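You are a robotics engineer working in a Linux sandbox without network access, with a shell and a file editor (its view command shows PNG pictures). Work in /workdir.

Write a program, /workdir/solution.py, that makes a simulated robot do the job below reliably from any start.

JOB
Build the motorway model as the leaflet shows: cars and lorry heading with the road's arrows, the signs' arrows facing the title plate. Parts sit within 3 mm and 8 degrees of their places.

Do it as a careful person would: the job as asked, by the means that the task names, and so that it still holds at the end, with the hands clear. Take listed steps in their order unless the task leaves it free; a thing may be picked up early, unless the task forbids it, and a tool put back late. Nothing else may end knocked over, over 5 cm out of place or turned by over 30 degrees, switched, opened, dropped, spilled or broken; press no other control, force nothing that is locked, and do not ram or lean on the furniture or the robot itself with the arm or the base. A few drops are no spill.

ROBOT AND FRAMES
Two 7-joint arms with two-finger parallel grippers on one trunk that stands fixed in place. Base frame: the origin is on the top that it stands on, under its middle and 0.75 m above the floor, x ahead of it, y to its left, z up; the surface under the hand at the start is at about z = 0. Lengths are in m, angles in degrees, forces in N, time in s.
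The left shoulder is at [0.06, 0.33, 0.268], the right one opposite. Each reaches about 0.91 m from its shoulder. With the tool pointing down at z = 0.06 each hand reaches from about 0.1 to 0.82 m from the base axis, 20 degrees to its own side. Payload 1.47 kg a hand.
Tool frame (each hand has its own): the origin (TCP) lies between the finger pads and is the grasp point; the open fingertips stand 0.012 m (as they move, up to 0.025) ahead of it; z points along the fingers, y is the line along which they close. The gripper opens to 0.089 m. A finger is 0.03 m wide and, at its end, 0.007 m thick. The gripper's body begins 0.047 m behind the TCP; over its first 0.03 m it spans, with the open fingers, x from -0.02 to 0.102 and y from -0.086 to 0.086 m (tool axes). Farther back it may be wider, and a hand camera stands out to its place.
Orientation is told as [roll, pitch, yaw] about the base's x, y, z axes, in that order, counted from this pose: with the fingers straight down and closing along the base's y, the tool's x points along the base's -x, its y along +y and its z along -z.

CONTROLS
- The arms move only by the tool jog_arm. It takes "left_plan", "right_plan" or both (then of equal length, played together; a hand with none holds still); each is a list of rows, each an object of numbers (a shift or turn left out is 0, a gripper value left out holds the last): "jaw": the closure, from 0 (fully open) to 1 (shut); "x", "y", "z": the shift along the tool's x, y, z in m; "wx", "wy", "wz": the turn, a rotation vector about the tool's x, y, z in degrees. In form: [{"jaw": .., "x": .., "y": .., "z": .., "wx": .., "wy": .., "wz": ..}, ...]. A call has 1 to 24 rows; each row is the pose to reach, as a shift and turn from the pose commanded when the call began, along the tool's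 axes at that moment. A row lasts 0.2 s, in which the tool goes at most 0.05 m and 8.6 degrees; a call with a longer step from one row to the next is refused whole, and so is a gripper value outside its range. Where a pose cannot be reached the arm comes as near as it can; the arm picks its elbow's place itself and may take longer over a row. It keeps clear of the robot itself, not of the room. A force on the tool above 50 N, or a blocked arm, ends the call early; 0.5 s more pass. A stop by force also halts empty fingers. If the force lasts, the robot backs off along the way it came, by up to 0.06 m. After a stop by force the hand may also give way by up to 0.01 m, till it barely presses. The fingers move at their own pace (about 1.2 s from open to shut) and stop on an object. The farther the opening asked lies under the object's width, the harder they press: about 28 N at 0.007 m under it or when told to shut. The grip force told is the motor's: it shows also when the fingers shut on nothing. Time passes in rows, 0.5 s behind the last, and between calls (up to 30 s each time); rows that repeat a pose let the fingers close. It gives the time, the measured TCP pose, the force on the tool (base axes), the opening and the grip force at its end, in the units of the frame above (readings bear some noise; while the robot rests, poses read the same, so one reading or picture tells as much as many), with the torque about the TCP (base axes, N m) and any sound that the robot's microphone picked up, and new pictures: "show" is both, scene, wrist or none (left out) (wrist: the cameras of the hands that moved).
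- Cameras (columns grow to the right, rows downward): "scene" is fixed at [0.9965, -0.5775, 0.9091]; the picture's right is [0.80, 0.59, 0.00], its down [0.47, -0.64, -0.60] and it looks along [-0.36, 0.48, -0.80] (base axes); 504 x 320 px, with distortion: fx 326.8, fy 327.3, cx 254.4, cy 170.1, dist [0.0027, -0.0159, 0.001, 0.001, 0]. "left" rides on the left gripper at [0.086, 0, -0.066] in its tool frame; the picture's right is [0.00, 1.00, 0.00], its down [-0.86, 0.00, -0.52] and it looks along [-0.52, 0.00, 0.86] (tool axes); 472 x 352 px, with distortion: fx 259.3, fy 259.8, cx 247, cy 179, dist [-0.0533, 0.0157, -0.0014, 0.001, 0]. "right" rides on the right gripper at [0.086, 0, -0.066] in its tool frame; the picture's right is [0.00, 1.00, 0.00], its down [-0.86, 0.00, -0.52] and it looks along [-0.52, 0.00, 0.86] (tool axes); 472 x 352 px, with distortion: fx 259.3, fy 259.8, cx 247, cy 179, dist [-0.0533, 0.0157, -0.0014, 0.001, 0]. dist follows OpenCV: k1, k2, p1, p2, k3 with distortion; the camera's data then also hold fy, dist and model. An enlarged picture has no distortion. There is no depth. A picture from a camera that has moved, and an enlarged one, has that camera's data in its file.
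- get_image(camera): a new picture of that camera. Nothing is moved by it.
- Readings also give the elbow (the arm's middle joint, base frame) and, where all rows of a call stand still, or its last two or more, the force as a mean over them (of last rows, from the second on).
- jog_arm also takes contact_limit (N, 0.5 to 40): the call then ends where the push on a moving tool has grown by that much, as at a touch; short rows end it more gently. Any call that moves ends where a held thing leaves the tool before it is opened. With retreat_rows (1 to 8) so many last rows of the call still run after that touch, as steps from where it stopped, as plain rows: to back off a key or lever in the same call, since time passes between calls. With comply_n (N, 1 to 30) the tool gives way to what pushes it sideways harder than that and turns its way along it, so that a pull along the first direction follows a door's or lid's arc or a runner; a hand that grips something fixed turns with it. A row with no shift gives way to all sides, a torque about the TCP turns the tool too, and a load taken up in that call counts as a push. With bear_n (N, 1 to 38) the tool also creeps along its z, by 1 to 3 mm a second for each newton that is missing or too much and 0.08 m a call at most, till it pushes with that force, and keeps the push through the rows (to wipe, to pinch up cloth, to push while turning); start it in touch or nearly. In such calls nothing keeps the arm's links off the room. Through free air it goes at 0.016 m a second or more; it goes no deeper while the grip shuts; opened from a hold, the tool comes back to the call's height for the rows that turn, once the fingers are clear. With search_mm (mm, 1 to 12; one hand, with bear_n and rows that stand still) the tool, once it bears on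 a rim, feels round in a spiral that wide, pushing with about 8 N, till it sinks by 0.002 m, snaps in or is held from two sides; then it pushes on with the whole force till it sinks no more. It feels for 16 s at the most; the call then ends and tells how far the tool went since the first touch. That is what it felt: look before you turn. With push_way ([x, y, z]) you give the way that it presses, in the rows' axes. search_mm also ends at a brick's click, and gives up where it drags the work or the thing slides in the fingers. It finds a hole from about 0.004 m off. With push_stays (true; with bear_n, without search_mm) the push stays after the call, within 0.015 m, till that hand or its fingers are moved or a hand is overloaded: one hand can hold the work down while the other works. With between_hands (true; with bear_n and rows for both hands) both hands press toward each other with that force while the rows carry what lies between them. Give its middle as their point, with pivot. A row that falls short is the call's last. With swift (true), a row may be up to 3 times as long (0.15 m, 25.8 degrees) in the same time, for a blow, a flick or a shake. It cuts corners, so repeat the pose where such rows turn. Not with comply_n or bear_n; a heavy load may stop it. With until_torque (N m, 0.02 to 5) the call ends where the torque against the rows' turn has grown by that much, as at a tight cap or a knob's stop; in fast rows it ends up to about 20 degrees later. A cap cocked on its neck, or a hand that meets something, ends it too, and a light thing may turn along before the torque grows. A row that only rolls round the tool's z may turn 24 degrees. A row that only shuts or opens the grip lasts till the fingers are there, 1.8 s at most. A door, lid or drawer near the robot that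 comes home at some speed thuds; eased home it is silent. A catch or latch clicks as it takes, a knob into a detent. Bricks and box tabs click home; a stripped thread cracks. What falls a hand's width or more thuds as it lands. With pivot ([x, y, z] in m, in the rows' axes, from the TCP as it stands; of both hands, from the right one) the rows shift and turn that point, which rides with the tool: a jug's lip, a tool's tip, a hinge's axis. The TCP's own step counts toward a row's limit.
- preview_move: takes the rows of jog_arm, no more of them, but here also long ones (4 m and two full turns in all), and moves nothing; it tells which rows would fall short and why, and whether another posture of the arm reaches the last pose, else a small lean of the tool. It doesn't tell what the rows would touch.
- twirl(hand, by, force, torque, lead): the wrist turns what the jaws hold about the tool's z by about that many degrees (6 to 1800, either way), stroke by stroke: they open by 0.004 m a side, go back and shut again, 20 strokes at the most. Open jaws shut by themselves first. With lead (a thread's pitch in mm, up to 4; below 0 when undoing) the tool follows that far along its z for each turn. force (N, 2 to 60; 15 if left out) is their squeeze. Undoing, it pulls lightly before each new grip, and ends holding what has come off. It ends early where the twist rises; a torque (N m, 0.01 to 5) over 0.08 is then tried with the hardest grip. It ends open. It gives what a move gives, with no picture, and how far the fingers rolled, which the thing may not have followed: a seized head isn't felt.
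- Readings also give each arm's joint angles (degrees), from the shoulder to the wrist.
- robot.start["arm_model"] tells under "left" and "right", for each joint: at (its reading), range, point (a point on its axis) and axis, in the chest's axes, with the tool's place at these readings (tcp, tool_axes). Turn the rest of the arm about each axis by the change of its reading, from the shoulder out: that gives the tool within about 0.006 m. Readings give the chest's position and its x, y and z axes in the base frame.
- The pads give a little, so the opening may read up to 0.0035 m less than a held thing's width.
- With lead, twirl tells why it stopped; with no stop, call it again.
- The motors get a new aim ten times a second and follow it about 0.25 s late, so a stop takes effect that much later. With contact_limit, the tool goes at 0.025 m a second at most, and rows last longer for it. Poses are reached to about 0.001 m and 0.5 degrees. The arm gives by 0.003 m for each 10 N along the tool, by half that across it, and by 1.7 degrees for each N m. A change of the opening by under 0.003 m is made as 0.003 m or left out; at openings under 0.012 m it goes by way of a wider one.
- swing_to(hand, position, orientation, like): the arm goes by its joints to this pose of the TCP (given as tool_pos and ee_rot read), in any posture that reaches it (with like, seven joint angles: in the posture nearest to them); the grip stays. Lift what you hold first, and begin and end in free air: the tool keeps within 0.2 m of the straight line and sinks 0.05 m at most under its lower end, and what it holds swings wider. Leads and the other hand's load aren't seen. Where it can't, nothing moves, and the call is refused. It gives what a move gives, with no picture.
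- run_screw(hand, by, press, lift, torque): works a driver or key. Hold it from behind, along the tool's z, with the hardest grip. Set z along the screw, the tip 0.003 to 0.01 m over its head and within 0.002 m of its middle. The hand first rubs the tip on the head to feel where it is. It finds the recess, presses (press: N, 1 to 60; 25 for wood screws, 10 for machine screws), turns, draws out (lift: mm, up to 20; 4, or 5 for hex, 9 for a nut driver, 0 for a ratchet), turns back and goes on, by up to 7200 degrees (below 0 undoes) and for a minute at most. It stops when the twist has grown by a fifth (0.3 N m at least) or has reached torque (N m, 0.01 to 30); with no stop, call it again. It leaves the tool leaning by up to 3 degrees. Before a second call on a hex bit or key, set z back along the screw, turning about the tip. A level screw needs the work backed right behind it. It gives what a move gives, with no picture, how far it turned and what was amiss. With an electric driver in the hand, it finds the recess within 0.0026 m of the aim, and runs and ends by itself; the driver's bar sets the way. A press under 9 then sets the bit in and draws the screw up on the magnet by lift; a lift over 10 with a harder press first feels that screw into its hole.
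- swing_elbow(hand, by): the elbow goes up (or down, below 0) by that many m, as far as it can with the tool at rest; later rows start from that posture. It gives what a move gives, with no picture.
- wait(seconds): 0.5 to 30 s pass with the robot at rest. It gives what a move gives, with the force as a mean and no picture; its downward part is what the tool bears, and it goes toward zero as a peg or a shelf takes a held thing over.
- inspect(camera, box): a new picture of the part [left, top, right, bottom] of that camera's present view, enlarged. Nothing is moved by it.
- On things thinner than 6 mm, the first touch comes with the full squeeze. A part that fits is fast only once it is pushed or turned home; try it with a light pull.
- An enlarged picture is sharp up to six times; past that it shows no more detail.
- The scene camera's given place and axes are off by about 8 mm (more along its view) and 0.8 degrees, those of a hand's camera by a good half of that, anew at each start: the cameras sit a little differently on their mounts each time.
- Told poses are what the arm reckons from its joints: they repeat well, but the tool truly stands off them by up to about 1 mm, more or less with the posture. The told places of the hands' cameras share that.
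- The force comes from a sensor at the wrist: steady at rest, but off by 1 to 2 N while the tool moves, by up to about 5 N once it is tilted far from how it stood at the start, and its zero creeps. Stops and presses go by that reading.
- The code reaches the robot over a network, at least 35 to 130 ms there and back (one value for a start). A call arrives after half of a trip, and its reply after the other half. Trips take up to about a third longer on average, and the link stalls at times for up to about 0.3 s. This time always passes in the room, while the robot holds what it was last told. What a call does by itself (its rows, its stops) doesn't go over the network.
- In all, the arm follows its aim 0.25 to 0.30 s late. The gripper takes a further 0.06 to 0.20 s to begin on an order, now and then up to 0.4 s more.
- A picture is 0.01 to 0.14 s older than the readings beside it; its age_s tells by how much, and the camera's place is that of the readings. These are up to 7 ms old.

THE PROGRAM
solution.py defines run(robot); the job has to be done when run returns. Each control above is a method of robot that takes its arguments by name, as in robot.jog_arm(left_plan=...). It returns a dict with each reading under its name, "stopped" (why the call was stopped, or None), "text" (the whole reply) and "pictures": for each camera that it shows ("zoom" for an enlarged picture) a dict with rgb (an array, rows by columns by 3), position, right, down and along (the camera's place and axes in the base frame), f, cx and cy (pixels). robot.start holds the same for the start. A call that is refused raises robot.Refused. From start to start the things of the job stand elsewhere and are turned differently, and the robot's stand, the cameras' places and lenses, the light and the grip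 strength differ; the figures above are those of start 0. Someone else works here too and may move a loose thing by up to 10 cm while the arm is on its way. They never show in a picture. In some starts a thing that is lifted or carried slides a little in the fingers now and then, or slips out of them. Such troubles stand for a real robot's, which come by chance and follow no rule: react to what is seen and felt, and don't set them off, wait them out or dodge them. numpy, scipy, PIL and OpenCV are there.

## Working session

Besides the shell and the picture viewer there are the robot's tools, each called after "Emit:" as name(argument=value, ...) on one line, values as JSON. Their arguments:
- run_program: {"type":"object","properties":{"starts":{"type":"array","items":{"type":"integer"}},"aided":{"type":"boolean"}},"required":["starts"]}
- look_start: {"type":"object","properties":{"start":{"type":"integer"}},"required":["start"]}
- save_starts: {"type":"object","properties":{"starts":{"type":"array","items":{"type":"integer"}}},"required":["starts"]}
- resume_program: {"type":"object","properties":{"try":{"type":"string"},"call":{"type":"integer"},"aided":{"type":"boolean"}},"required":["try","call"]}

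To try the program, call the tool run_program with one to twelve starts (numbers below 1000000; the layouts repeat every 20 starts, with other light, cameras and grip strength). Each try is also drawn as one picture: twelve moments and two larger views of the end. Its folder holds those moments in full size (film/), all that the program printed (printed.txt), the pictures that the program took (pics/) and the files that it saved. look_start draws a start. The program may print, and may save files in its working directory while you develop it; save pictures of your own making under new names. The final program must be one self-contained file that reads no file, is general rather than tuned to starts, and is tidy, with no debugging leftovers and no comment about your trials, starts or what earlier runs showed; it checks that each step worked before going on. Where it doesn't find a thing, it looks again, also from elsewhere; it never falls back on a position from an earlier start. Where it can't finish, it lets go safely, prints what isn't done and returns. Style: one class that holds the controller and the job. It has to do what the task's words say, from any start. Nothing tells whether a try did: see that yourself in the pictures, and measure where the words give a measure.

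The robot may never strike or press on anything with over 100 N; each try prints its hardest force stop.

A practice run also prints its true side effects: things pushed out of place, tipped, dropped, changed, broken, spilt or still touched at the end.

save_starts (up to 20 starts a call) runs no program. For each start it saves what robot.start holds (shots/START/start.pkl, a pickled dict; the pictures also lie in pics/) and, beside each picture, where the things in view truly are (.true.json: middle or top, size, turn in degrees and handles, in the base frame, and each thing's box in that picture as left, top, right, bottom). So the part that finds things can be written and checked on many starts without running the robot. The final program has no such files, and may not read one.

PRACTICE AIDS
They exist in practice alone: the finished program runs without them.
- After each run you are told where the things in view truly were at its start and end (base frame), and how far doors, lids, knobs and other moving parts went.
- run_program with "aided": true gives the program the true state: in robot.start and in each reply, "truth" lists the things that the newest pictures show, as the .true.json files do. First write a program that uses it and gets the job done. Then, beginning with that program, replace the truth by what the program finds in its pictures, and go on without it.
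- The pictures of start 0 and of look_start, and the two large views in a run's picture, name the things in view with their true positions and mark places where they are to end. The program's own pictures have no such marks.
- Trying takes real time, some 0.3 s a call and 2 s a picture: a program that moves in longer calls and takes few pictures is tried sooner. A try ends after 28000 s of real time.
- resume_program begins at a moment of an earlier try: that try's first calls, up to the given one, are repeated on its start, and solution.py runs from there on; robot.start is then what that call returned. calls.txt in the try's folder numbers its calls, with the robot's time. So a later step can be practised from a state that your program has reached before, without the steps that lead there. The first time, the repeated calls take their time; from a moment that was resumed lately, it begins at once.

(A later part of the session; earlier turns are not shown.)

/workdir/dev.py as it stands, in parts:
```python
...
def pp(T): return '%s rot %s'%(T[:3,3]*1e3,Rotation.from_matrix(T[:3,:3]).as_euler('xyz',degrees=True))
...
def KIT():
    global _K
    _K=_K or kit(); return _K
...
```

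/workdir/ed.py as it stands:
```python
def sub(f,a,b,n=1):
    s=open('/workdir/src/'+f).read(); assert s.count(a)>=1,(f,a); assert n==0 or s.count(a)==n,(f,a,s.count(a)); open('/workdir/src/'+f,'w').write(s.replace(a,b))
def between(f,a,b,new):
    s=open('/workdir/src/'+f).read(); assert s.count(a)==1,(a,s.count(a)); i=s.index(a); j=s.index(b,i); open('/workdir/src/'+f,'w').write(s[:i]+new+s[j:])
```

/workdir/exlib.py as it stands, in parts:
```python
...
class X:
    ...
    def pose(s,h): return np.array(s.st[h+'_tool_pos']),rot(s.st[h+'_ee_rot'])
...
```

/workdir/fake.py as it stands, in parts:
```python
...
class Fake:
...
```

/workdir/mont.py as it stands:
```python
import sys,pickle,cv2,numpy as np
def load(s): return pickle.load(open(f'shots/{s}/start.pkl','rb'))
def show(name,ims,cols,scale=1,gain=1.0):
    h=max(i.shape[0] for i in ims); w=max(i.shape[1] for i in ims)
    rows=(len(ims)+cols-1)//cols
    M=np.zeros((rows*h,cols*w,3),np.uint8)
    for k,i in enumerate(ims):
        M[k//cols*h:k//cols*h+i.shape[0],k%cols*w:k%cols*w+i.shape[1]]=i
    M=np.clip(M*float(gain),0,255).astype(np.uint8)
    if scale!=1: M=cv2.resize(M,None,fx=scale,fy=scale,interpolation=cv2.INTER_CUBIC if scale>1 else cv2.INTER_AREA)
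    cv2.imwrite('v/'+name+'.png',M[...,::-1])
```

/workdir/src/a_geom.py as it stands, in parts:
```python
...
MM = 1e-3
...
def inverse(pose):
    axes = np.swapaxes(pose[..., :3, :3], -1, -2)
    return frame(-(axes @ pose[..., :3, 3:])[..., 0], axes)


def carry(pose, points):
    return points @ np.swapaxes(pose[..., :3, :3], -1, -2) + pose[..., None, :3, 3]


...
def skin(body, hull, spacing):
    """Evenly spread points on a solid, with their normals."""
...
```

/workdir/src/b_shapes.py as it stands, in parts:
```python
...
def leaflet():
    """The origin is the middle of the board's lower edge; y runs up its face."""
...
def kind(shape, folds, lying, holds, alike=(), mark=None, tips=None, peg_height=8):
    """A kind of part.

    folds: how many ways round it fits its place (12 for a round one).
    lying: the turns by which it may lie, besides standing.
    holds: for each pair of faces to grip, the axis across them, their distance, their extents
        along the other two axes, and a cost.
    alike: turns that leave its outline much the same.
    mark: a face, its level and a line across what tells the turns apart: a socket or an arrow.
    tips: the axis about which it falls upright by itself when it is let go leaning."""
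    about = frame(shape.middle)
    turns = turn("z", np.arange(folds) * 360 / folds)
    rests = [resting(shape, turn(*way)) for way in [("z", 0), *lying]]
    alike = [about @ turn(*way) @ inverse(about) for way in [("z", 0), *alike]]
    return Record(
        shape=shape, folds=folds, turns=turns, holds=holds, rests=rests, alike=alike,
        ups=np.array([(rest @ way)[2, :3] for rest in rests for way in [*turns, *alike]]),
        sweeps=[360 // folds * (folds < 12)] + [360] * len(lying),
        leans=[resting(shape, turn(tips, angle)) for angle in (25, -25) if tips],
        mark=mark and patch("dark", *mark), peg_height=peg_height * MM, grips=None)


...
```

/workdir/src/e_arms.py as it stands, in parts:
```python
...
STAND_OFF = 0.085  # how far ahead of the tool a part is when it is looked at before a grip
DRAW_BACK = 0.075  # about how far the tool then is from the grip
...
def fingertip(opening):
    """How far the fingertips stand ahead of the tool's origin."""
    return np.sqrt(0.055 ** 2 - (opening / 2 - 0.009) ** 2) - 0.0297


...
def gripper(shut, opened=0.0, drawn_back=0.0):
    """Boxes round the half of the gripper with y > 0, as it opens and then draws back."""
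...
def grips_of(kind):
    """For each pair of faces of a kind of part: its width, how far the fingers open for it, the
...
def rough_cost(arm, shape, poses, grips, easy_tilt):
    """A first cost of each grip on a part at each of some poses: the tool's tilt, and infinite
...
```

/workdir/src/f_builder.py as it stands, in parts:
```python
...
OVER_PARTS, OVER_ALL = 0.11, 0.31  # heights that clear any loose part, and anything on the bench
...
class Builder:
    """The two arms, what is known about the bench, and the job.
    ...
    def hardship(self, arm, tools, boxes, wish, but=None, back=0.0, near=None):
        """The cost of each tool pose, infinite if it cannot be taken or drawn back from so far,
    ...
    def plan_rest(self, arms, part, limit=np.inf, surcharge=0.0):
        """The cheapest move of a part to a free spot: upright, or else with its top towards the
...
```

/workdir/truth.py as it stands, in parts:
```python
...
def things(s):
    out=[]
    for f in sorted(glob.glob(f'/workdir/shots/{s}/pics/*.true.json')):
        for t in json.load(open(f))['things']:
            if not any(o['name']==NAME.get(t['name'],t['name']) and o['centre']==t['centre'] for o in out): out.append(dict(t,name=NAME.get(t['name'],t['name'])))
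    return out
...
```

```bash
cd /workdir && export OMP_NUM_THREADS=1 OPENBLAS_NUM_THREADS=1 && (python3 fake.py 16 > fk/a16.txt 2>&1 & python3 fake.py 15 > fk/a15.txt 2>&1; wait; grep -hE "==|!!|Giving|Error|Setback" fk/a16.txt fk/a15.txt; grep -A12 "plan hedge" fk/a16.txt | head -90)
```

```text
Setback: no grip on the hedge: the fingers shut to 50 mm
Setback: no grip on the hedge: the fingers shut to 50 mm
Setback: no grip on the hedge: the fingers shut to 50 mm
Setback: no grip on the hedge: the fingers shut to 50 mm
Setback: no grip on the hedge: the fingers shut to 50 mm
Setback: no grip on the hedge: the fingers shut to 50 mm
Setback: no grip on the hedge: the fingers shut to 50 mm
Setback: no grip on the hedge: the fingers shut to 50 mm
Setback: no grip on the hedge: the fingers shut to 50 mm
Setback: no grip on the hedge: the fingers shut to 50 mm
Setback: no grip on the hedge: the fingers shut to 50 mm
Setback: no grip on the hedge: the fingers shut to 50 mm
Setback: no grip on the hedge: the fingers shut to 50 mm
Setback: no grip on the hedge: the fingers shut to 50 mm
Giving up: the hedge does not get to its place
== layout 16 home 2 robot t 413 cpu 126 pics 63 calls 241 [] flipped steps 233
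   !! right link hits leaflet ball 3 gap 45
Setback: the hedge does not sit in the fingers as it should
== layout 15 home 19 robot t 588 cpu 177 pics 104 calls 400 ['right link hits leaflet ball 3 gap 45'] flipped steps 26
t112 p29 plan hedge left cost 1.1 w16 tilt 0>0  0.3s
 recheck p29 0.88 (0.2 -0.1 0.1 | -0.5 -0.1 0.0)
 load w15.0 firm 0.69 slid 0.79 (0.2 -0.2 -0.1 | 0.1 0.0 0.1)
 base sup 0.93 (0.1 0.1 -0.2 | 0.0 0.0 -0.0)
 lowered -0.1 [-0.   0.1]
 let go [-0.   0.1 -0.1]
 base sup 0.94 (0.1 0.0 -0.1 | 0.0 0.0 0.0)
 sits hedge True home 0.62 (0.1 -0.0 -0.0 | -0.0 0.0 -0.5) other 0.62 (0.1 -0.4 0.5 | -0.8 -0.3 -0.5)
t140 p32 plan hedge left cost 0.9 w16 tilt 0>0  0.1s
 recheck p32 0.88 (0.1 -0.1 0.1 | -0.0 0.0 0.1)
 load w15.0 firm 0.65 slid 0.71 (0.2 -0.2 -0.1 | 0.1 0.0 0.1)
 base sup 0.90 (-0.0 -0.1 -0.3 | -0.0 0.0 0.0)
 lowered -0.1 [-0.1 -0. ]
 let go [-0.1 -0.  -0.1]
 base sup 0.91 (0.1 -0.0 -0.2 | -0.0 -0.0 -0.0)
 sits hedge True home 0.56 (0.0 -0.1 -0.1 | -0.0 -0.0 -0.4) other 0.56 (0.4 -0.0 -0.4 | -1.6 1.5 179.1)
t160 p35 plan hedge right cost 18.4 w56 tilt 45>19 STAGE (483.7 -197.0 8.5 | -0.0 -25.0 60.0) 0.8s
 recheck p35 0.86 (-0.0 0.0 -0.0 | -0.2 0.6 -0.0)
 recheck p36 0.87 (0.1 -0.0 0.1 | -0.2 0.2 0.0)
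Setback: no grip on the hedge: the fingers shut to 50 mm
t180 p37 plan hedge right cost 20.0 w56 tilt 29>34 STAGE (483.7 -197.0 8.5 | -0.0 -25.0 60.0) 0.9s
 recheck p37 0.88 (-0.3 -0.1 -0.2 | 0.1 -0.3 0.0)
 recheck p38 0.88 (0.2 -0.2 0.2 | 0.0 0.1 0.0)
Setback: no grip on the hedge: the fingers shut to 50 mm
t195 p39 plan hedge right cost 20.4 w56 tilt 60>4 STAGE (439.1 -398.3 8.5 | 0.0 -25.0 150.0) 0.7s
 recheck p39 0.87 (-0.0 0.2 0.0 | -0.1 0.3 -0.1)
 recheck p40 0.87 (-0.1 0.0 -0.2 | 0.0 -0.2 -0.0)
Setback: no grip on the hedge: the fingers shut to 50 mm
t211 p41 plan hedge left cost 21.1 w56 tilt 29>34 STAGE (405.0 201.7 8.5 | -0.0 -25.0 30.0) 0.8s
 recheck p41 0.88 (-0.1 -0.3 0.1 | 0.2 -0.1 -0.0)
 recheck p42 0.88 (0.0 -0.1 0.2 | 0.1 0.0 -0.0)
Setback: no grip on the hedge: the fingers shut to 50 mm
t233 p43 plan hedge left cost 20.9 w56 tilt 29>34 STAGE (405.0 201.7 8.5 | -0.0 -25.0 30.0) 0.8s
 recheck p43 0.89 (0.1 0.3 -0.5 | -0.1 0.0 0.1)
 recheck p44 0.89 (0.3 0.1 0.0 | -0.1 0.0 -0.0)
Setback: no grip on the hedge: the fingers shut to 50 mm
t248 p45 plan hedge left cost 23.9 w56 tilt 29>34 STAGE (405.0 201.7 8.5 | -0.0 -25.0 30.0) 0.8s
 recheck p45 0.87 (-0.4 -0.2 0.2 | 0.4 0.1 0.1)
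 recheck p46 0.88 (-0.1 -0.0 -0.2 | -0.0 -0.2 0.1)
Setback: no grip on the hedge: the fingers shut to 50 mm
t263 p47 plan hedge right cost 24.6 w56 tilt 30>34 STAGE (484.9 -201.7 8.5 | 0.0 -25.0 -30.0) 0.8s
 recheck p47 0.89 (0.4 0.2 0.2 | -0.1 0.1 -0.2)
 recheck p48 0.89 (0.1 0.1 -0.2 | -0.2 0.0 -0.0)
Setback: no grip on the hedge: the fingers shut to 50 mm
t283 p49 plan hedge right cost 24.0 w56 tilt 29>34 STAGE (483.7 -197.0 8.5 | -0.0 -25.0 60.0) 0.9s
 recheck p49 0.88 (-0.2 -0.2 0.1 | -0.1 -0.0 -0.1)
 recheck p50 0.88 (0.1 0.0 0.0 | -0.1 0.0 -0.0)
Setback: no grip on the hedge: the fingers shut to 50 mm
t298 p51 plan hedge right cost 25.4 w56 tilt 59>4 STAGE (439.1 -398.3 8.5 | 0.0 -25.0 150.0) 0.8s
 recheck p51 0.88 (-0.0 0.2 0.1 | -0.0 -0.1 0.1)
 recheck p52 0.88 (-0.1 -0.1 -0.0 | -0.2 0.2 -0.1)
Setback: no grip on the hedge: the fingers shut to 50 mm
t314 p53 plan hedge left cost 26.4 w56 tilt 44>19 STAGE (405.0 201.7 8.5 | -0.0 -25.0 30.0) 0.8s
 recheck p53 0.87 (0.2 0.0 -0.1 | 0.1 -0.3 -0.0)
 recheck p54 0.86 (0.1 0.2 -0.1 | 0.4 0.3 0.1)
Setback: no grip on the hedge: the fingers shut to 50 mm
t333 p55 plan hedge left cost 28.2 w56 tilt 29>34 STAGE (405.0 201.7 8.5 | -0.0 -25.0 30.0) 0.9s
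 recheck p55 0.88 (-0.3 -0.3 0.0 | -0.9 -0.2 0.0)
 recheck p56 0.87 (-0.1 -0.2 -0.1 | -0.2 0.1 -0.1)
Setback: no grip on the hedge: the fingers shut to 50 mm
t348 p57 plan hedge right cost 28.1 w56 tilt 14>50 STAGE (483.7 -197.0 8.5 | -0.0 -25.0 60.0) 0.9s
 recheck p57 0.86 (0.3 0.1 0.2 | -0.1 -0.2 0.1)
 recheck p58 0.86 (0.0 -0.1 0.0 | -0.3 -0.0 -0.0)
Setback: no grip on the hedge: the fingers shut to 50 mm
t369 p59 plan hedge right cost 29.2 w56 tilt 29>34 STAGE (484.9 -201.7 8.5 | 0.0 -25.0 -30.0) 1.0s
 recheck p59 0.90 (-0.3 0.2 -0.1 | 0.3 -0.0 -0.1)
 recheck p60 0.89 (0.3 0.1 0.0 | 0.1 0.1 -0.0)
Setback: no grip on the hedge: the fingers shut to 50 mm
t385 p61 plan hedge left cost 29.6 w56 tilt 29>34 STAGE (405.0 201.7 8.5 | -0.0 -25.0 30.0) 0.9s
 recheck p61 0.90 (-0.2 0.1 -0.1 | -0.1 -0.0 0.0)
 recheck p62 0.89 (0.4 0.2 -0.1 | 0.1 0.1 0.0)
Setback: no grip on the hedge: the fingers shut to 50 mm
Giving up: the hedge does not get to its place
Not in place: hedge, white car, yellow car, red car, lorry, container, tree, tree, tree, post, post, beam, blue sign, green sign, orange sign, lamp, lamp
== layout 16 home 2 robot t 413 cpu 126 pics 63 calls 241 [] flipped steps 233
```

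```bash
cd /workdir && cat src/a_geom.py; python3 -c "
from dev import *
k=KIT()['hedge']; s=k.shape
print(s.skin.min(0),s.skin.max(0),len(s.skin)); print(s.cloud.min(0),s.cloud.max(0))
c=s.skin[np.abs(s.skin[:,1])>.025]; print(c*1e3)
"; cat truth.py; python3 -c "
from truth import things
for t in things(16): print(t)
"
```

```text
"""Builds the motorway model of the leaflet with two arms.

Every part has a model of convex solids. Parts are found by matching these models to the
pictures of the hand cameras; grips and paths are chosen by testing a model of the gripper
against them. Lengths are in metres, except in the tables of shapes, which are in millimetres.
"""
from functools import lru_cache
from itertools import product
from types import SimpleNamespace as Record

import cv2
import numpy as np
from scipy.spatial import ConvexHull, cKDTree
from scipy.spatial.transform import Rotation

MM = 1e-3
HANDS = ("left", "right")
RIDGE = 2  # marks a thin line, which is matched by its middle
HIDDEN = 3  # marks a patch of colour whose border is not matched
UP = np.array([0.0, 0.0, 1.0])


# ---------------------------------------------------------------- poses (4 x 4 matrices)

def unit(v):
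    return v / np.maximum(np.linalg.norm(v, axis=-1, keepdims=True), 1e-12)


def frame(place=(0, 0, 0), axes=np.eye(3)):
    place, axes = np.asarray(place, float), np.asarray(axes, float)
    pose = np.zeros(np.broadcast_shapes(place.shape[:-1], axes.shape[:-2]) + (4, 4))
    pose[..., :3, :3], pose[..., :3, 3], pose[..., 3, 3] = axes, place, 1
    return pose


def shift(x=0.0, y=0.0, z=0.0):
    return frame((x, y, z))


def turn(axis, degrees):
    """Poses turned about x, y or z by one angle or many."""
    vector = np.multiply.outer(np.radians(degrees), np.eye(3)["xyz".index(axis)])
    return frame(axes=Rotation.from_rotvec(vector).as_matrix())


def inverse(pose):
    axes = np.swapaxes(pose[..., :3, :3], -1, -2)
    return frame(-(axes @ pose[..., :3, 3:])[..., 0], axes)


def carry(pose, points):
    return points @ np.swapaxes(pose[..., :3, :3], -1, -2) + pose[..., None, :3, 3]


def nudged(pose, step):
    """The pose shifted and turned along its own axes by (x, y, z, rotation vector)."""
    return pose @ frame(step[..., :3], Rotation.from_rotvec(step[..., 3:]).as_matrix())


def offset(start, end):
    """The step that nudges one pose into another."""
    between = inverse(start) @ end
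    turned = Rotation.from_matrix(between[..., :3, :3]).as_rotvec()
    return np.concatenate([between[..., :3, 3], turned], -1)


def adjoint(pose):
    """Maps a step along the axes of a pose to the same step along its parent's axes."""
    axes = pose[:3, :3]
    return np.block([[axes, np.cross(pose[:3, 3], axes.T).T], [np.zeros((3, 3)), axes]])


def doubt(millimetres, degrees):
    """The covariance of a pose with these spreads along and about the axes."""
    return np.diag(np.r_[np.ones(3) * millimetres * MM, np.radians(np.ones(3) * degrees)] ** 2)


def trust(millimetres, degrees, pose):
    """Weights of a guessed pose with these spreads along and about its parent's axes."""
    turned = adjoint(frame(axes=pose[:3, :3]))
    return turned.T @ np.linalg.inv(doubt(millimetres, degrees)) @ turned


def apart(start, end):
    """The distance and the angle (degrees) between poses."""
    step = offset(start, end)
    return np.linalg.norm(step[..., :3], axis=-1), np.degrees(np.linalg.norm(step[..., 3:], axis=-1))


def heading(pose):
    return np.degrees(np.arctan2(pose[..., 1, 0], pose[..., 0, 0]))


def grid(centre, reach, step):
    """Level points a step apart that reach so far along x and y from the centre."""
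    x, y = (np.arange(-(r // step), r // step + 1) * step for r in np.ones(2) * reach)
    return np.stack(np.meshgrid(x, y, 0), -1).reshape(-1, 3) + centre


# ---------------------------------------------------------------- shapes (millimetres)

def solid(colour, corners, rounding=0.0):
    """The hull of the corners, swollen by the rounding."""
    return Record(colour=colour, corners=np.array(corners, float) * MM, rounding=rounding * MM)


def block(colour, x, y, z, rounding=0.0):
    """A box; each extent is a range or a width about zero."""
    spans = [(-s / 2, s / 2) if np.isscalar(s) else s for s in (x, y, z)]
    return solid(colour, list(product(*[(a + rounding, b - rounding) for a, b in spans])), rounding)


def lathe(colour, profile, sides=16, at=(0, 0)):
    angles = np.arange(sides) * 2 * np.pi / sides
    return solid(colour, [(at[0] + r * np.cos(a), at[1] + r * np.sin(a), z)
                          for r, z in profile for a in angles])


def rod(colour, start, end, radius):
    across = np.linalg.svd(np.subtract(end, start)[None])[2][1:] * 0.01
    return solid(colour, [np.add(p, s * a) for p in (start, end) for a in across for s in (1, -1)],
                 radius)


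def peg(colour, x, y, z, width, length, height, chamfer=1.4, taper=2.5):
    levels = [(0, 0), (0, height - taper), (chamfer, height)]
    return solid(colour, [(x + i * (width / 2 - c), y + j * (length / 2 - c), z + h)
                          for c, h in levels for i in (1, -1) for j in (1, -1)])


def patch(colour, normal, level, corners, brighter=0):
    """A flat mark on the face with that normal ("+x", "-z", ...); it may be known to be
    brighter (1) or darker (-1) than what lies round it."""
    axis = "xyz".index(normal[1])
    return Record(colour=colour, brighter=brighter, normal=np.eye(3)[axis] * int(normal[0] + "1"),
                  corners=np.insert(np.array(corners, float), axis, level, 1) * MM)


def oblong(u, v, width, height):
    return [(u + i * width / 2, v + j * height / 2) for i, j in ((-1, -1), (1, -1), (1, 1), (-1, 1))]


def disc(u, v, radius):
    return [(u + radius * np.cos(a), v + radius * np.sin(a)) for a in np.arange(10) * np.pi / 5]


def inside(planes, points, margin=0.0):
    return (points @ planes[:, :3].T + planes[:, 3]).max(-1) < margin


def hull_edges(body, hull):
    """The edges of a solid with the normals of the two faces that meet there."""
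    for face, others in enumerate(hull.neighbors):
        for corner, other in enumerate(others):
            one, two = hull.equations[[face, other], :3]
            if face < other and one @ two < 0.9999:
                start, end = body.corners[np.delete(hull.simplices[face], corner)]
                sharp = one @ two < 0.85 and body.rounding < 1.1 * MM
                yield start, end, one, two, unit(one + two), body.rounding, sharp, 0


def patch_edges(mark):
    following = np.roll(mark.corners, -1, 0)
    sense = 1 if np.cross(mark.corners, following).sum(0) @ mark.normal >= 0 else -1
    for start, end in zip(mark.corners, following[:1] if len(following) == 2 else following):
        out = sense * unit(np.cross(end - start, mark.normal))
        yield start, end, mark.normal, mark.normal, out, 0.0, True, mark.brighter


def skin(body, hull, spacing):
    """Evenly spread points on a solid, with their normals."""
    corners = body.corners[hull.simplices]
    sides = corners[:, 1:] - corners[:, :1]
    area = np.linalg.norm(np.cross(sides[:, 0], sides[:, 1]), axis=1) / 2
    weight = area + body.rounding * np.linalg.norm(sides, axis=2).max(1) / 2
    index = np.arange(max(int(weight.sum() / spacing ** 2), 4)) + 0.5
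    face = np.searchsorted(np.cumsum(weight) / weight.sum(), index / len(index))
    mix = index[:, None] * [0.754878, 0.569840] % 1
    mix = np.where(mix.sum(1, keepdims=True) > 1, 1 - mix, mix)
    normals = hull.equations[face, :3]
    return corners[face, 0] + (mix[..., None] * sides[face]).sum(1) + body.rounding * normals, normals


def build(solids, marks=(), spacing=1.5, grain=2.5, slack=0.7):
    """Samples the edges of a shape at that spacing and its faces at that grain. The true edges
    may lie off them by the slack."""
    hulls = [ConvexHull(body.corners) for body in solids]
    planes = [np.unique(hull.equations.round(7), axis=0) - [0, 0, 0, body.rounding]
              for body, hull in zip(solids, hulls)]
    edges = [(k, *edge) for k, pair in enumerate(zip(solids, hulls)) for edge in hull_edges(*pair)]
    edges += [(-1, *edge) for mark in marks if mark.brighter != HIDDEN for edge in patch_edges(mark)]
    owner, start, end, one, two, out, rounding, sharp, brighter = map(np.array, zip(*edges))
    counts = np.round(np.linalg.norm(end - start, axis=1) / (spacing * MM) + 0.1).astype(int)
    edge = np.repeat(np.arange(len(edges)), counts)
    part_way = np.concatenate([(np.arange(n) + 0.5) / max(n, 1) for n in counts])[:, None]
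    points, normals, colours = [], [], []
    for k, (body, hull) in enumerate(zip(solids, hulls)):
        spots, facing = skin(body, hull, grain * MM)
        bare = np.ones(len(spots), bool)
        for other in planes[:k] + planes[k + 1:]:
            bare &= ~inside(other, spots + 0.2 * MM * facing)
        paint = np.full(len(spots), body.colour, dtype="U8")
        for mark in (m for m in marks if len(m.corners) > 2):
            flat = np.abs(mark.normal) < 0.5
            border = (mark.corners[:, flat] / MM).astype(np.float32)
            near = (facing @ mark.normal > 0.9) & (np.abs((spots - mark.corners[0]) @ mark.normal) < MM)
            for i in np.flatnonzero(near):
                if cv2.pointPolygonTest(border, tuple(spots[i, flat] / MM), False) > 0:
                    paint[i] = mark.colour
        points.append(spots[bare]), normals.append(facing[bare]), colours.append(paint[bare])
    corners = np.concatenate([body.corners + body.rounding * way for body in solids
                              for way in np.r_[np.eye(3), -np.eye(3)]])
    samples = start[edge] + part_way * (end - start)[edge]
    cloud = np.concatenate([samples + (rounding[:, None] * out)[edge], *points])
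    return Record(
        planes=planes, corners=corners[ConvexHull(corners).vertices],
        box=np.array([[corners.min(0), corners.max(0)]]), size=np.ptp(corners, axis=0),
        middle=(corners.min(0) + corners.max(0)) / 2, slack=slack * MM,
        cloud=cloud[np.unique(np.floor(cloud / (4 * MM)), axis=0, return_index=True)[1]],
        skin=np.concatenate(points), normals=np.concatenate(normals), paint=np.concatenate(colours),
        points=samples, along=unit(end - start)[edge], one=one[edge], two=two[edge], out=out[edge],
        rounding=rounding[edge], sharp=sharp[edge], brighter=brighter[edge], owner=owner[edge])


def middle_of(shape, pose):
    return carry(pose, shape.middle[None])[..., 0, :]


def resting(shape, turned):
    """The turned shape on the plane z = 0, its middle over the origin."""
    x, y, _ = middle_of(shape, turned)
    return shift(-x, -y, -carry(turned, shape.corners)[:, 2].min()) @ turned


def box_gap(points, boxes):
    """The distance of points from the nearest of some boxes, each given by two corners."""
    points, nearest = np.moveaxis(points, -1, 0).astype(np.float32, order="C"), np.inf
    for low, high in boxes.astype(np.float32):
        nearest = np.minimum(nearest, sum((p - p.clip(a, b)) ** 2 for p, a, b in zip(points, low, high)))
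    return np.sqrt(nearest)
[-0.008 -0.028  0.   ] [0.008 0.028 0.016] 524
[-0.008 -0.028  0.   ] [0.008 0.028 0.016]
[[  1.638  25.711   0.   ]
 [  4.914  25.133   0.   ]
 [ -5.725 -25.157   0.   ]
 [ -2.789 -25.499   0.   ]
 [  3.798 -25.744   0.   ]
 [  5.474 -28.      9.852]
 [ -0.312 -28.      2.251]
 [  4.849 -28.     10.354]
 [  1.989 -28.      9.542]
 [  3.173 -28.      2.561]
 [  3.665 -28.      5.335]
 [  1.497 -28.      6.768]
 [  5.341 -28.     13.129]
 [  0.179 -28.      5.025]
 [  4.983 -28.      7.078]
 [ -1.855 -28.      3.181]
 [  3.307 -28.     11.285]
 [  3.531 -28.      8.612]
 [  1.631 -28.      3.492]
 [ -3.595 -28.     13.208]
 [ -0.302 -28.      7.954]
 [ -4.198 -28.     13.116]
 [ -3.905 -28.      9.722]
 [  0.009 -28.     11.44 ]
 [ -3.888 -28.      4.602]
 [ -4.215 -28.      6.236]
 [ -0.319 -28.     13.074]
 [ -3.578 -28.      8.088]
 [  4.525 -28.     13.25 ]
 [ -0.629 -28.      9.588]
 [ -3.268 -28.     11.574]
 [ -4.836 -28.     11.264]
 [  0.939 -28.      9.897]
 [  8.    -25.524   3.649]
 [  8.    -25.461   8.764]
 [  8.     25.841   7.89 ]
 [ -8.     25.894   5.759]
 [ -8.     25.528  13.518]
 [ -8.    -25.231   7.395]
 [ -8.    -25.425  12.091]
 [ -0.286  28.      5.234]
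 [  3.227  28.      2.662]
 [ -5.831  28.      6.559]
 [ -2.89   28.     10.456]
 [  0.051  28.      2.352]
 [ -2.993  28.      9.751]
 [ -5.934  28.      5.855]
 [ -3.124  28.      2.042]
 [ -0.183  28.      5.939]
 [ -2.759  28.      6.165]
 [ -5.7    28.      2.268]
 [ -3.358  28.      5.629]
 [  0.417  28.      6.475]
 [ -2.525  28.      2.578]
 [ -2.682  28.     13.466]
 [ -1.215  28.     11.592]
 [  5.112  28.      7.349]
 [  2.992  28.      5.71 ]
 [  0.905  28.     13.232]
 [  4.801  28.      4.173]
 [  3.302  28.      8.885]
 [  0.595  28.     10.056]
 [  4.491  28.     12.998]
 [  3.612  28.     12.061]
 [ -0.285  28.      9.119]
 [  4.181  28.      9.822]
 [ -3.922  28.     12.764]
 [  0.026  28.     12.295]
 [ -2.29  -25.06   16.   ]
 [  5.466 -25.596  16.   ]
 [ -4.631 -25.647  16.   ]
 [ -0.014  25.143  16.   ]
 [  3.6    25.843  16.   ]]
import json,glob,numpy as np
NAME={'model base':'base','model hedge':'hedge','white model car':'white car','yellow model car':'yellow car','red model car':'red car','model lorry':'lorry','model container':'container','model tree':'tree','gantry post':'post','model street lamp':'lamp'}
def things(s):
    out=[]
    for f in sorted(glob.glob(f'/workdir/shots/{s}/pics/*.true.json')):
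        for t in json.load(open(f))['things']:
            if not any(o['name']==NAME.get(t['name'],t['name']) and o['centre']==t['centre'] for o in out): out.append(dict(t,name=NAME.get(t['name'],t['name'])))
    return out
if __name__=='__main__':
    for s in range(20):
        T=things(s); print(s,len(T),' '.join('%s(%d,%d,%d%s)'%(t['name'][:2] if 'car' not in t['name'] else t['name'][0].upper(),t['centre'][0]*1e3,t['centre'][1]*1e3,t['yaw'],' T%d'%t['tilt'] if t['tilt']>1 else '') for t in T if t['name'] not in('lamp',)))
{'name': 'base', 'centre': [0.502, 0.0, 0.018], 'size': [0.26, 0.26, 0.024], 'yaw': 90.0, 'tilt': 0, 'foot_top_z': [0.006, 0.03], 'box': [50, 109, 229, 242]}
{'name': 'hedge', 'centre': [0.384, 0.18, 0.014], 'size': [0.016, 0.056, 0.016], 'yaw': -33.0, 'tilt': 0, 'foot_top_z': [0.006, 0.022], 'box': [237, 102, 273, 132]}
{'name': 'hedge', 'centre': [0.346, 0.258, 0.008], 'size': [0.016, 0.056, 0.016], 'yaw': -44.0, 'tilt': 90, 'foot_top_z': [0.0, 0.016], 'box': [289, 83, 331, 97]}
{'name': 'hedge', 'centre': [0.425, 0.253, 0.014], 'size': [0.016, 0.056, 0.016], 'yaw': -19.0, 'tilt': 0, 'foot_top_z': [0.006, 0.022], 'box': [283, 131, 320, 153]}
{'name': 'white car', 'centre': [0.585, 0.262, 0.014], 'size': [0.018, 0.044, 0.017], 'yaw': -14.0, 'tilt': 0, 'foot_top_z': [0.006, 0.023], 'box': [285, 213, 310, 227]}
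{'name': 'yellow car', 'centre': [0.568, 0.396, 0.014], 'size': [0.018, 0.044, 0.017], 'yaw': 82.0, 'tilt': 0, 'foot_top_z': [0.006, 0.023], 'box': [360, 202, 379, 224]}
{'name': 'red car', 'centre': [0.546, 0.453, 0.012], 'size': [0.018, 0.044, 0.017], 'yaw': 33.0, 'tilt': 10, 'foot_top_z': [0.0, 0.025], 'box': [388, 192, 414, 214]}
{'name': 'lorry', 'centre': [0.422, 0.46, 0.022], 'size': [0.024, 0.092, 0.036], 'yaw': 172.0, 'tilt': 5, 'foot_top_z': [0.0, 0.045], 'box': [399, 128, 459, 153]}
{'name': 'container', 'centre': [0.667, 0.178, 0.019], 'size': [0.023, 0.061, 0.026], 'yaw': 4.0, 'tilt': 0, 'foot_top_z': [0.006, 0.032], 'box': [237, 244, 269, 263]}
{'name': 'tree', 'centre': [0.535, 0.191, 0.034], 'size': [0.033, 0.033, 0.056], 'yaw': -36.0, 'tilt': 0, 'foot_top_z': [0.006, 0.062], 'box': [251, 193, 272, 220]}
{'name': 'tree', 'centre': [0.676, 0.403, 0.034], 'size': [0.033, 0.033, 0.056], 'yaw': 137.0, 'tilt': 0, 'foot_top_z': [0.006, 0.062]}
{'name': 'tree', 'centre': [0.646, 0.335, 0.034], 'size': [0.033, 0.033, 0.056], 'yaw': 143.0, 'tilt': 0, 'foot_top_z': [0.006, 0.062], 'box': [325, 238, 344, 265]}
{'name': 'post', 'centre': [0.412, -0.181, 0.044], 'size': [0.022, 0.022, 0.075], 'yaw': 177.0, 'tilt': 0, 'foot_top_z': [0.006, 0.081], 'box': [-3, 128, 44, 157]}
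{'name': 'lamp', 'centre': [0.597, -0.315, 0.051], 'size': [0.058, 0.015, 0.091], 'yaw': 151.0, 'tilt': 0, 'foot_top_z': [0.006, 0.097], 'box': [-3, 218, 15, 235]}
{'name': 'post', 'centre': [0.517, -0.363, 0.044], 'size': [0.022, 0.022, 0.075], 'yaw': -17.0, 'tilt': 0, 'foot_top_z': [0.006, 0.081]}
{'name': 'lamp', 'centre': [0.597, -0.39, 0.051], 'size': [0.058, 0.015, 0.091], 'yaw': 169.0, 'tilt': 0, 'foot_top_z': [0.006, 0.097]}
```

```bash
cd /workdir && cat > t2.py <<'EOF'
from dev import *
from fake import Fake
r=Fake(16); b=Builder(r); b.base.pose,b.mat.pose,b.leaflet.pose,b.lowest=r.base,r.mat,r.leaf,OVER_PARTS
for p in b.parts:
    q=next(q for q in r.parts if q.name==p.name and not hasattr(q,'u')); q.u=1; p.pose=q.pose; p.sure=True
for a in b.arms: a.opening=.04
p=[p for p in b.parts if p.name=='hedge' and p.pose[2,2]<.5][0]
print(pp(p.pose))
m=b.plan_rest(b.arms,p)
print(m.cost,m.arm.name,m.width,pp(m.goal),pp(m.grip))
T=p.pose@m.grip
F=np.array([(x,28,z) for x in(-6,6) for z in (2,14)])*MM
print(carry(inverse(m.grip),F)*1e3,'tip',fingertip(m.width)*1e3,fingertip(m.opened)*1e3)
print(pp(T),pp(m.goal@m.grip))
g=grips_of(p.kind)[1]; i=np.argmin(np.abs(g.poses-m.grip).sum((1,2))); print('grip cost',g.costs[i])
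EOF
python3 t2.py
```

```text
[340.245 263.557   8.   ] rot [44. 90.  0.]
14.437142829296029 right 0.056 [ 483.69  -197.072    8.536] rot [   0.   25. -120.] [-28.213   0.     19.242] rot [180.  45. 180.]
[[ -3.515  28.     27.899]
 [-12.     28.     19.414]
 [-12.     28.     36.385]
 [-20.485  28.     27.899]] tip 21.913951602255757 19.541750578142526
[354.087 250.19   36.213] rot [-180.  -45.  136.] [ 492.409 -181.971   37.899] rot [180.  20.  60.]
grip cost 5.843541125496953<sys>:0: UserWarning: Gimbal lock detected. Setting third angle to zero since it is not possible to uniquely determine all angles.
```

```bash
cd /workdir && python3 - <<'EOF'
from ed import *
sub('b_shapes.py','for angle in (25, -25) if tips','for angle in (32, -32) if tips')
EOF
python3 t2.py 2>/dev/null; grep -h "STAGE" runs/*/printed.txt | cut -c1-120 | sort | uniq | head -40
```

```text
[340.245 263.557   8.   ] rot [44. 90.  0.]
13.760627901912816 right 0.056 [ 445.671 -397.88     9.18 ] rot [   0.   32. -150.] [-28.213   0.     19.242] rot [180.  45. 180.]
[[ -3.515  28.     27.899]
 [-12.     28.     19.414]
 [-12.     28.     36.385]
 [-20.485  28.     27.899]] tip 21.913951602255757 19.541750578142526
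[354.087 250.19   36.213] rot [-180.  -45.  136.] [ 457.561 -391.016   40.449] rot [180.  13.  30.]
grip cost 5.843541125496953
t1017 p186 plan tree left cost 23.1 w34 tilt 41>45 STAGE (422.3 59.6 6.0 | 0.0 0.0 -150.0) 1.9s
t1017 p186 plan tree left cost 23.1 w34 tilt 41>45 STAGE (422.3 59.6 6.0 | 0.0 0.0 -150.0) 2.0s
t275 p40 plan hedge left cost 4.7 w16 tilt -1>19 STAGE (402.3 160.0 6.0 | 0.0 0.0 60.0) 0.0s
t333 p44 plan red car left cost 16.0 w44 tilt 0>64 STAGE (423.9 256.9 9.2 | 0.0 -25.0 -60.0) 0.8s
t373 p60 plan red car left cost 14.4 w44 tilt 0>0 STAGE (590.9 399.4 15.0 | 0.0 -90.0 0.0) 0.9s
t400 p62 plan white car left cost 13.2 w18 tilt -1>41 STAGE (402.5 180.1 6.0 | 0.0 0.0 0.0) 0.1s
t402 p63 plan red car left cost 24.0 w44 tilt 0>0 STAGE (530.8 219.4 15.0 | 0.0 -90.0 0.0) 0.7s
t425 p66 plan red car left cost 33.7 w44 tilt 15>50 STAGE (465.4 201.2 9.2 | -0.0 -25.0 30.0) 0.8s
t426 p54 plan container left cost 14.9 w61 tilt 0>65 STAGE (444.9 255.3 10.9 | 0.0 25.0 120.0) 0.9s
t433 p66 plan hedge right cost 11.7 w56 tilt 45>19 STAGE (465.7 18.1 8.5 | 0.0 25.0 150.0) 0.8s
t445 p62 plan post right cost 14.4 w12 tilt 9>8 STAGE (407.2 -147.1 18.6 | 180.0 84.0 60.0) 0.5s
t530 p67 plan post right cost 22.5 w12 tilt 39>38 STAGE (514.8 -81.3 18.6 | -180.0 84.0 30.0) 0.3s
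t545 p69 plan post right cost 17.8 w12 tilt -1>39 STAGE (421.0 52.3 18.6 | 180.0 84.0 60.0) 0.0s
t564 p67 plan beam right cost 21.9 w18 tilt 0>0 STAGE (429.1 271.0 14.1 | 90.0 0.0 -30.0) 0.4s
t589 p70 plan beam right cost 41.5 w18 tilt 0>0 STAGE (435.6 259.7 14.1 | 90.0 0.0 -90.0) 0.2s
t611 p73 plan beam right cost 57.9 w18 tilt 1>0 STAGE (429.1 271.0 14.1 | 90.0 0.0 -30.0) 0.2s
t638 p77 plan beam right cost 77.3 w18 tilt 0>0 STAGE (435.6 259.7 14.1 | 90.0 0.0 -90.0) 0.2s
t660 p80 plan beam right cost 93.9 w18 tilt 0>0 STAGE (429.1 271.0 14.1 | 90.0 0.0 -30.0) 0.2s
t684 p83 plan beam right cost 113.3 w18 tilt 0>0 STAGE (435.6 259.7 14.1 | 90.0 0.0 -90.0) 0.3s
t707 p86 plan beam right cost 129.9 w18 tilt 0>0 STAGE (429.1 271.0 14.1 | 90.0 0.0 -30.0) 0.3s
t708 p97 plan lorry left cost 5.0 w24 tilt -1>15 STAGE (422.5 200.2 6.0 | 0.0 0.0 30.0) 0.0s
t730 p89 plan beam right cost 149.3 w18 tilt 0>0 STAGE (435.6 259.7 14.1 | 90.0 0.0 -90.0) 0.3s
t755 p92 plan beam right cost 165.9 w18 tilt 0>0 STAGE (429.1 271.0 14.1 | 90.0 0.0 -30.0) 0.3s
t781 p96 plan beam right cost 185.5 w18 tilt 0>0 STAGE (435.6 259.7 14.1 | 90.0 0.0 -90.0) 0.3s
t806 p99 plan beam right cost 201.9 w18 tilt 0>0 STAGE (429.1 271.0 14.1 | 90.0 0.0 -30.0) 0.3s
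t831 p103 plan beam right cost 221.3 w18 tilt 0>0 STAGE (435.6 259.7 14.1 | 90.0 0.0 -90.0) 0.3s
t854 p106 plan beam right cost 237.9 w18 tilt 0>0 STAGE (429.1 271.0 14.1 | 90.0 0.0 -30.0) 0.3s
t878 p110 plan beam right cost 257.3 w18 tilt 0>0 STAGE (435.6 259.7 14.1 | 90.0 0.0 -90.0) 0.3s
t879 p157 plan tree right cost 4.3 w34 tilt -1>14 STAGE (482.3 -100.4 6.0 | 0.0 0.0 0.0) 0.0s
t968 p182 plan tree left cost 16.7 w34 tilt 9>26 STAGE (426.1 -46.6 15.4 | 0.0 78.0 -150.0) 0.9s
```

```bash
cd /workdir && cat >> t2.py <<'EOF'
print('top dir',p.pose[:3,2])
boxes=gripper(g.width,g.opened,STAND_OFF)
for a in b.arms:
    rc=rough_cost(a,p.shape,p.pose[None],g,40)[0]; ok=np.flatnonzero(np.isfinite(rc))
    c,J=b.hardship(a,p.pose@g.poses[ok],boxes,0.008,p,DRAW_BACK)
    ang=np.degrees(np.arccos(-g.poses[ok,2,2])).round()
    for t in np.unique(ang):
        s=np.flatnonzero(ang==t); k=s[np.argsort((c+g.costs[ok])[s])[:3]]
        print(a.name,'angle from top',t,len(s),' | '.join('grip %.1f hard %.1f'%(g.costs[ok][j],c[j]) for j in k), 'min grip',g.costs[ok][s].min().round(1))
EOF
python3 t2.py 2>/dev/null
```

```text
[340.245 263.557   8.   ] rot [44. 90.  0.]
13.760627901912816 right 0.056 [ 445.671 -397.88     9.18 ] rot [   0.   32. -150.] [-28.213   0.     19.242] rot [180.  45. 180.]
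[[ -3.515  28.     27.899]
 [-12.     28.     19.414]
 [-12.     28.     36.385]
 [-20.485  28.     27.899]] tip 21.913951602255757 19.541750578142526
[354.087 250.19   36.213] rot [-180.  -45.  136.] [ 457.561 -391.016   40.449] rot [180.  13.  30.]
grip cost 5.843541125496953
top dir [ 0.719 -0.695  0.   ]
left angle from top 15.0 26 grip 5.7 hard inf | grip 4.4 hard inf | grip 3.9 hard inf min grip 3.2
left angle from top 30.0 46 grip 5.8 hard 14.7 | grip 5.6 hard inf | grip 4.4 hard inf min grip 3.2
left angle from top 45.0 46 grip 5.8 hard 9.6 | grip 5.1 hard 10.9 | grip 4.5 hard 12.3 min grip 3.2
left angle from top 60.0 52 grip 5.7 hard 6.8 | grip 5.7 hard 8.6 | grip 4.4 hard inf min grip 3.2
left angle from top 75.0 58 grip 5.3 hard 7.6 | grip 4.5 hard 8.6 | grip 5.3 hard 7.8 min grip 3.0
left angle from top 90.0 80 grip 5.6 hard inf | grip 4.4 hard inf | grip 3.9 hard inf min grip 2.6
left angle from top 105.0 58 grip 5.3 hard inf | grip 4.5 hard inf | grip 3.9 hard inf min grip 3.0
left angle from top 120.0 52 grip 6.4 hard inf | grip 5.0 hard inf | grip 4.5 hard inf min grip 3.2
left angle from top 135.0 46 grip 5.0 hard inf | grip 4.6 hard inf | grip 4.3 hard inf min grip 3.2
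left angle from top 150.0 46 grip 6.2 hard inf | grip 5.4 hard inf | grip 5.0 hard inf min grip 3.2
right angle from top 15.0 26 grip 5.7 hard inf | grip 4.4 hard inf | grip 3.9 hard inf min grip 3.2
right angle from top 30.0 46 grip 5.8 hard 4.1 | grip 5.6 hard inf | grip 4.4 hard inf min grip 3.2
right angle from top 45.0 46 grip 5.8 hard 4.1 | grip 5.1 hard 5.3 | grip 4.5 hard 6.6 min grip 3.2
right angle from top 60.0 52 grip 5.7 hard 6.8 | grip 5.7 hard 6.8 | grip 4.4 hard inf min grip 3.2
right angle from top 75.0 58 grip 5.3 hard 7.6 | grip 5.3 hard 7.6 | grip 4.5 hard 8.6 min grip 3.0
right angle from top 90.0 80 grip 5.6 hard inf | grip 4.4 hard inf | grip 3.9 hard inf min grip 2.6
right angle from top 105.0 58 grip 5.3 hard inf | grip 4.5 hard inf | grip 3.9 hard inf min grip 3.0
right angle from top 120.0 52 grip 6.4 hard inf | grip 5.0 hard inf | grip 4.5 hard inf min grip 3.2
```

```bash
cd /workdir && grep -l "t433 p66 plan hedge" runs/*/printed.txt; grep -h -B6 -A22 "t433 p66 plan hedge" runs/*/printed.txt | cut -c1-200; grep -h -A14 "t333 p44 plan red car\|t426 p54 plan container" runs/*/printed.txt | cut -c1-200
```

```text
runs/010_start28/printed.txt
Setback: the hedge does not lie as it did
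-- call 245 real 1157
  ways 0.51/up1/m0.00 0.51/up0/m0.00 0.51/up0/m-1.00 0.51/up-1/m-1.00 [64]
 recheck p65 0.48 (1.6 0.3 -0.1 | -0.0 -0.0 -0.1)
  ways 0.50/up1/m0.00 0.50/up0/m0.44 0.50/up0/m-1.00 0.50/up-1/m-1.00 [65, 64]
 ident hedge 1 looks (595.7 -309.6 30.6 | 143.4 89.9 -127.4)
t433 p66 plan hedge right cost 11.7 w56 tilt 45>19 STAGE (465.7 18.1 8.5 | 0.0 25.0 150.0) 0.8s
 recheck p66 0.65 (0.2 0.1 0.1 | -0.1 -0.2 0.0)
 load w56.0 firm 0.35 slid 0.45 (-0.2 -0.0 -0.5 | -0.1 -0.1 -0.0)
  #262 jog_arm {'contact_limit': 5} z 37.3 F [-0.3, -0.1, 0.5] stop: stopped in row 5 (right hand): the force on the tool changed by as much as was asked; the commanded pose now lies on the row's line
 lowered 1.2 [0.3 0.1]
 let go [0.3 0.1 1.2]
 recheck p68 0.65 (-4.7 -0.6 -0.0 | -0.0 -0.0 -0.3)
A lorry has left its place.
-- call 266 real 1230
 find 2 views 3s: lorry 359,88,58/3
  ways 0.18/up1/m0.00 0.18/up0/m-1.00 0.18/up0/m0.00 0.18/up-1/m-1.00 [68, 70, 69]
 find 1 views 1s: hedge 475,25,150/0
 recheck p71 0.42 (-3.4 -10.3 -0.0 | 0.0 0.0 0.4)
  ways 0.75/up1/m0.00 0.76/up0/m0.00 0.75/up0/m-1.00 0.76/up-1/m-1.00 [71]
 find 1 views 1s: hedge 455,13,150/0
 recheck p72 0.09 (11.3 20.1 0.0 | 0.1 -0.0 -0.0)
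Setback: the hedge does not lie as it did
-- call 280 real 1288
  ways 0.67/up1/m0.00 0.68/up0/m-1.00 0.68/up0/m0.00 0.67/up-1/m-1.00 [72]
 find 1 views 0s: hedge 475,24,150/0
 recheck p73 0.05 (-11.7 -20.1 0.0 | -0.1 0.0 -0.0)
Setback: the hedge does not lie as it did
-- call 283 real 1296
t333 p44 plan red car left cost 16.0 w44 tilt 0>64 STAGE (423.9 256.9 9.2 | 0.0 -25.0 -60.0) 0.8s
 recheck p44 0.67 (-0.9 0.3 -0.5 | 0.2 0.7 0.1)
 load w44.1 firm 0.59 slid 0.59 (-0.3 0.2 0.6 | -0.1 -0.7 0.1)
  #199 jog_arm {'contact_limit': 5} z 33.3 F [0.0, -0.1, 1.3] stop: stopped in row 5 (left hand): the force on the tool changed by as much as was asked; the commanded pose now lies on the row's line, 
 lowered 0.1 [-0.  -0.4]
 let go [-0.  -0.4  0.1]
 recheck p46 0.58 (4.4 -0.5 0.0 | -0.0 -0.0 -0.2)
-- call 203 real 1043
  ways 0.58/up1/m0.00 0.25/up1/m0.00 0.25/up-1/m0.00 0.24/up-1/m0.00 [46]
 ident red car 0 looks (423.9 256.0 6.0 | -0.0 -0.0 -60.2)
t360 p47 plan red car left cost 1.3 w18 tilt 0>0  0.0s
 recheck p47 0.73 (-0.5 -0.4 0.0 | 0.1 0.0 -0.5)
 load w18.1 firm 0.76 slid 0.76 (0.4 0.1 0.0 | 0.2 0.1 0.1)
 base sup 0.89 (0.7 0.3 0.5 | 0.1 0.1 -0.1)
 lowered -0.1 [ 0.3 -0.1]
--
t426 p54 plan container left cost 14.9 w61 tilt 0>65 STAGE (444.9 255.3 10.9 | 0.0 25.0 120.0) 0.9s
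 recheck p54 0.75 (0.4 -0.2 -0.5 | -0.3 0.4 -0.0)
 load w60.9 firm 0.66 slid 0.66 (-0.4 0.1 -0.2 | 0.0 -0.5 -0.1)
  #260 jog_arm {'contact_limit': 5} z 34.1 F [0.0, -0.4, 1.0] stop: stopped in row 5 (left hand): the force on the tool changed by as much as was asked; the commanded pose now lies on the row's line, 
 lowered -0.3 [-0.6 -0.2]
 let go [-0.6 -0.2 -0.3]
 find 1 views 1s: container 445,253,122/0
 recheck p56 0.12 (-7.1 0.7 -0.1 | -0.0 -0.2 2.2)
-- call 264 real 1302
  ways 0.67/up1/m0.00 0.48/up0/m-1.00 0.55/up0/m0.00 0.69/up-1/m-1.00 [56]
 recheck p57 0.67 (-0.8 -0.1 0.1 | 0.0 0.4 -0.1)
  ways 0.67/up1/m0.00 0.47/up0/m-1.00 0.50/up0/m-1.00 0.67/up-1/m-1.00 [56, 57]
 ident container 1 looks (445.3 253.3 6.3 | -0.0 -0.0 122.1)
t464 p58 plan container left cost 0.7 w23 tilt 0>0  0.1s
 recheck p58 0.67 (-0.2 0.6 -0.3 | -0.0 0.0 0.3)
```

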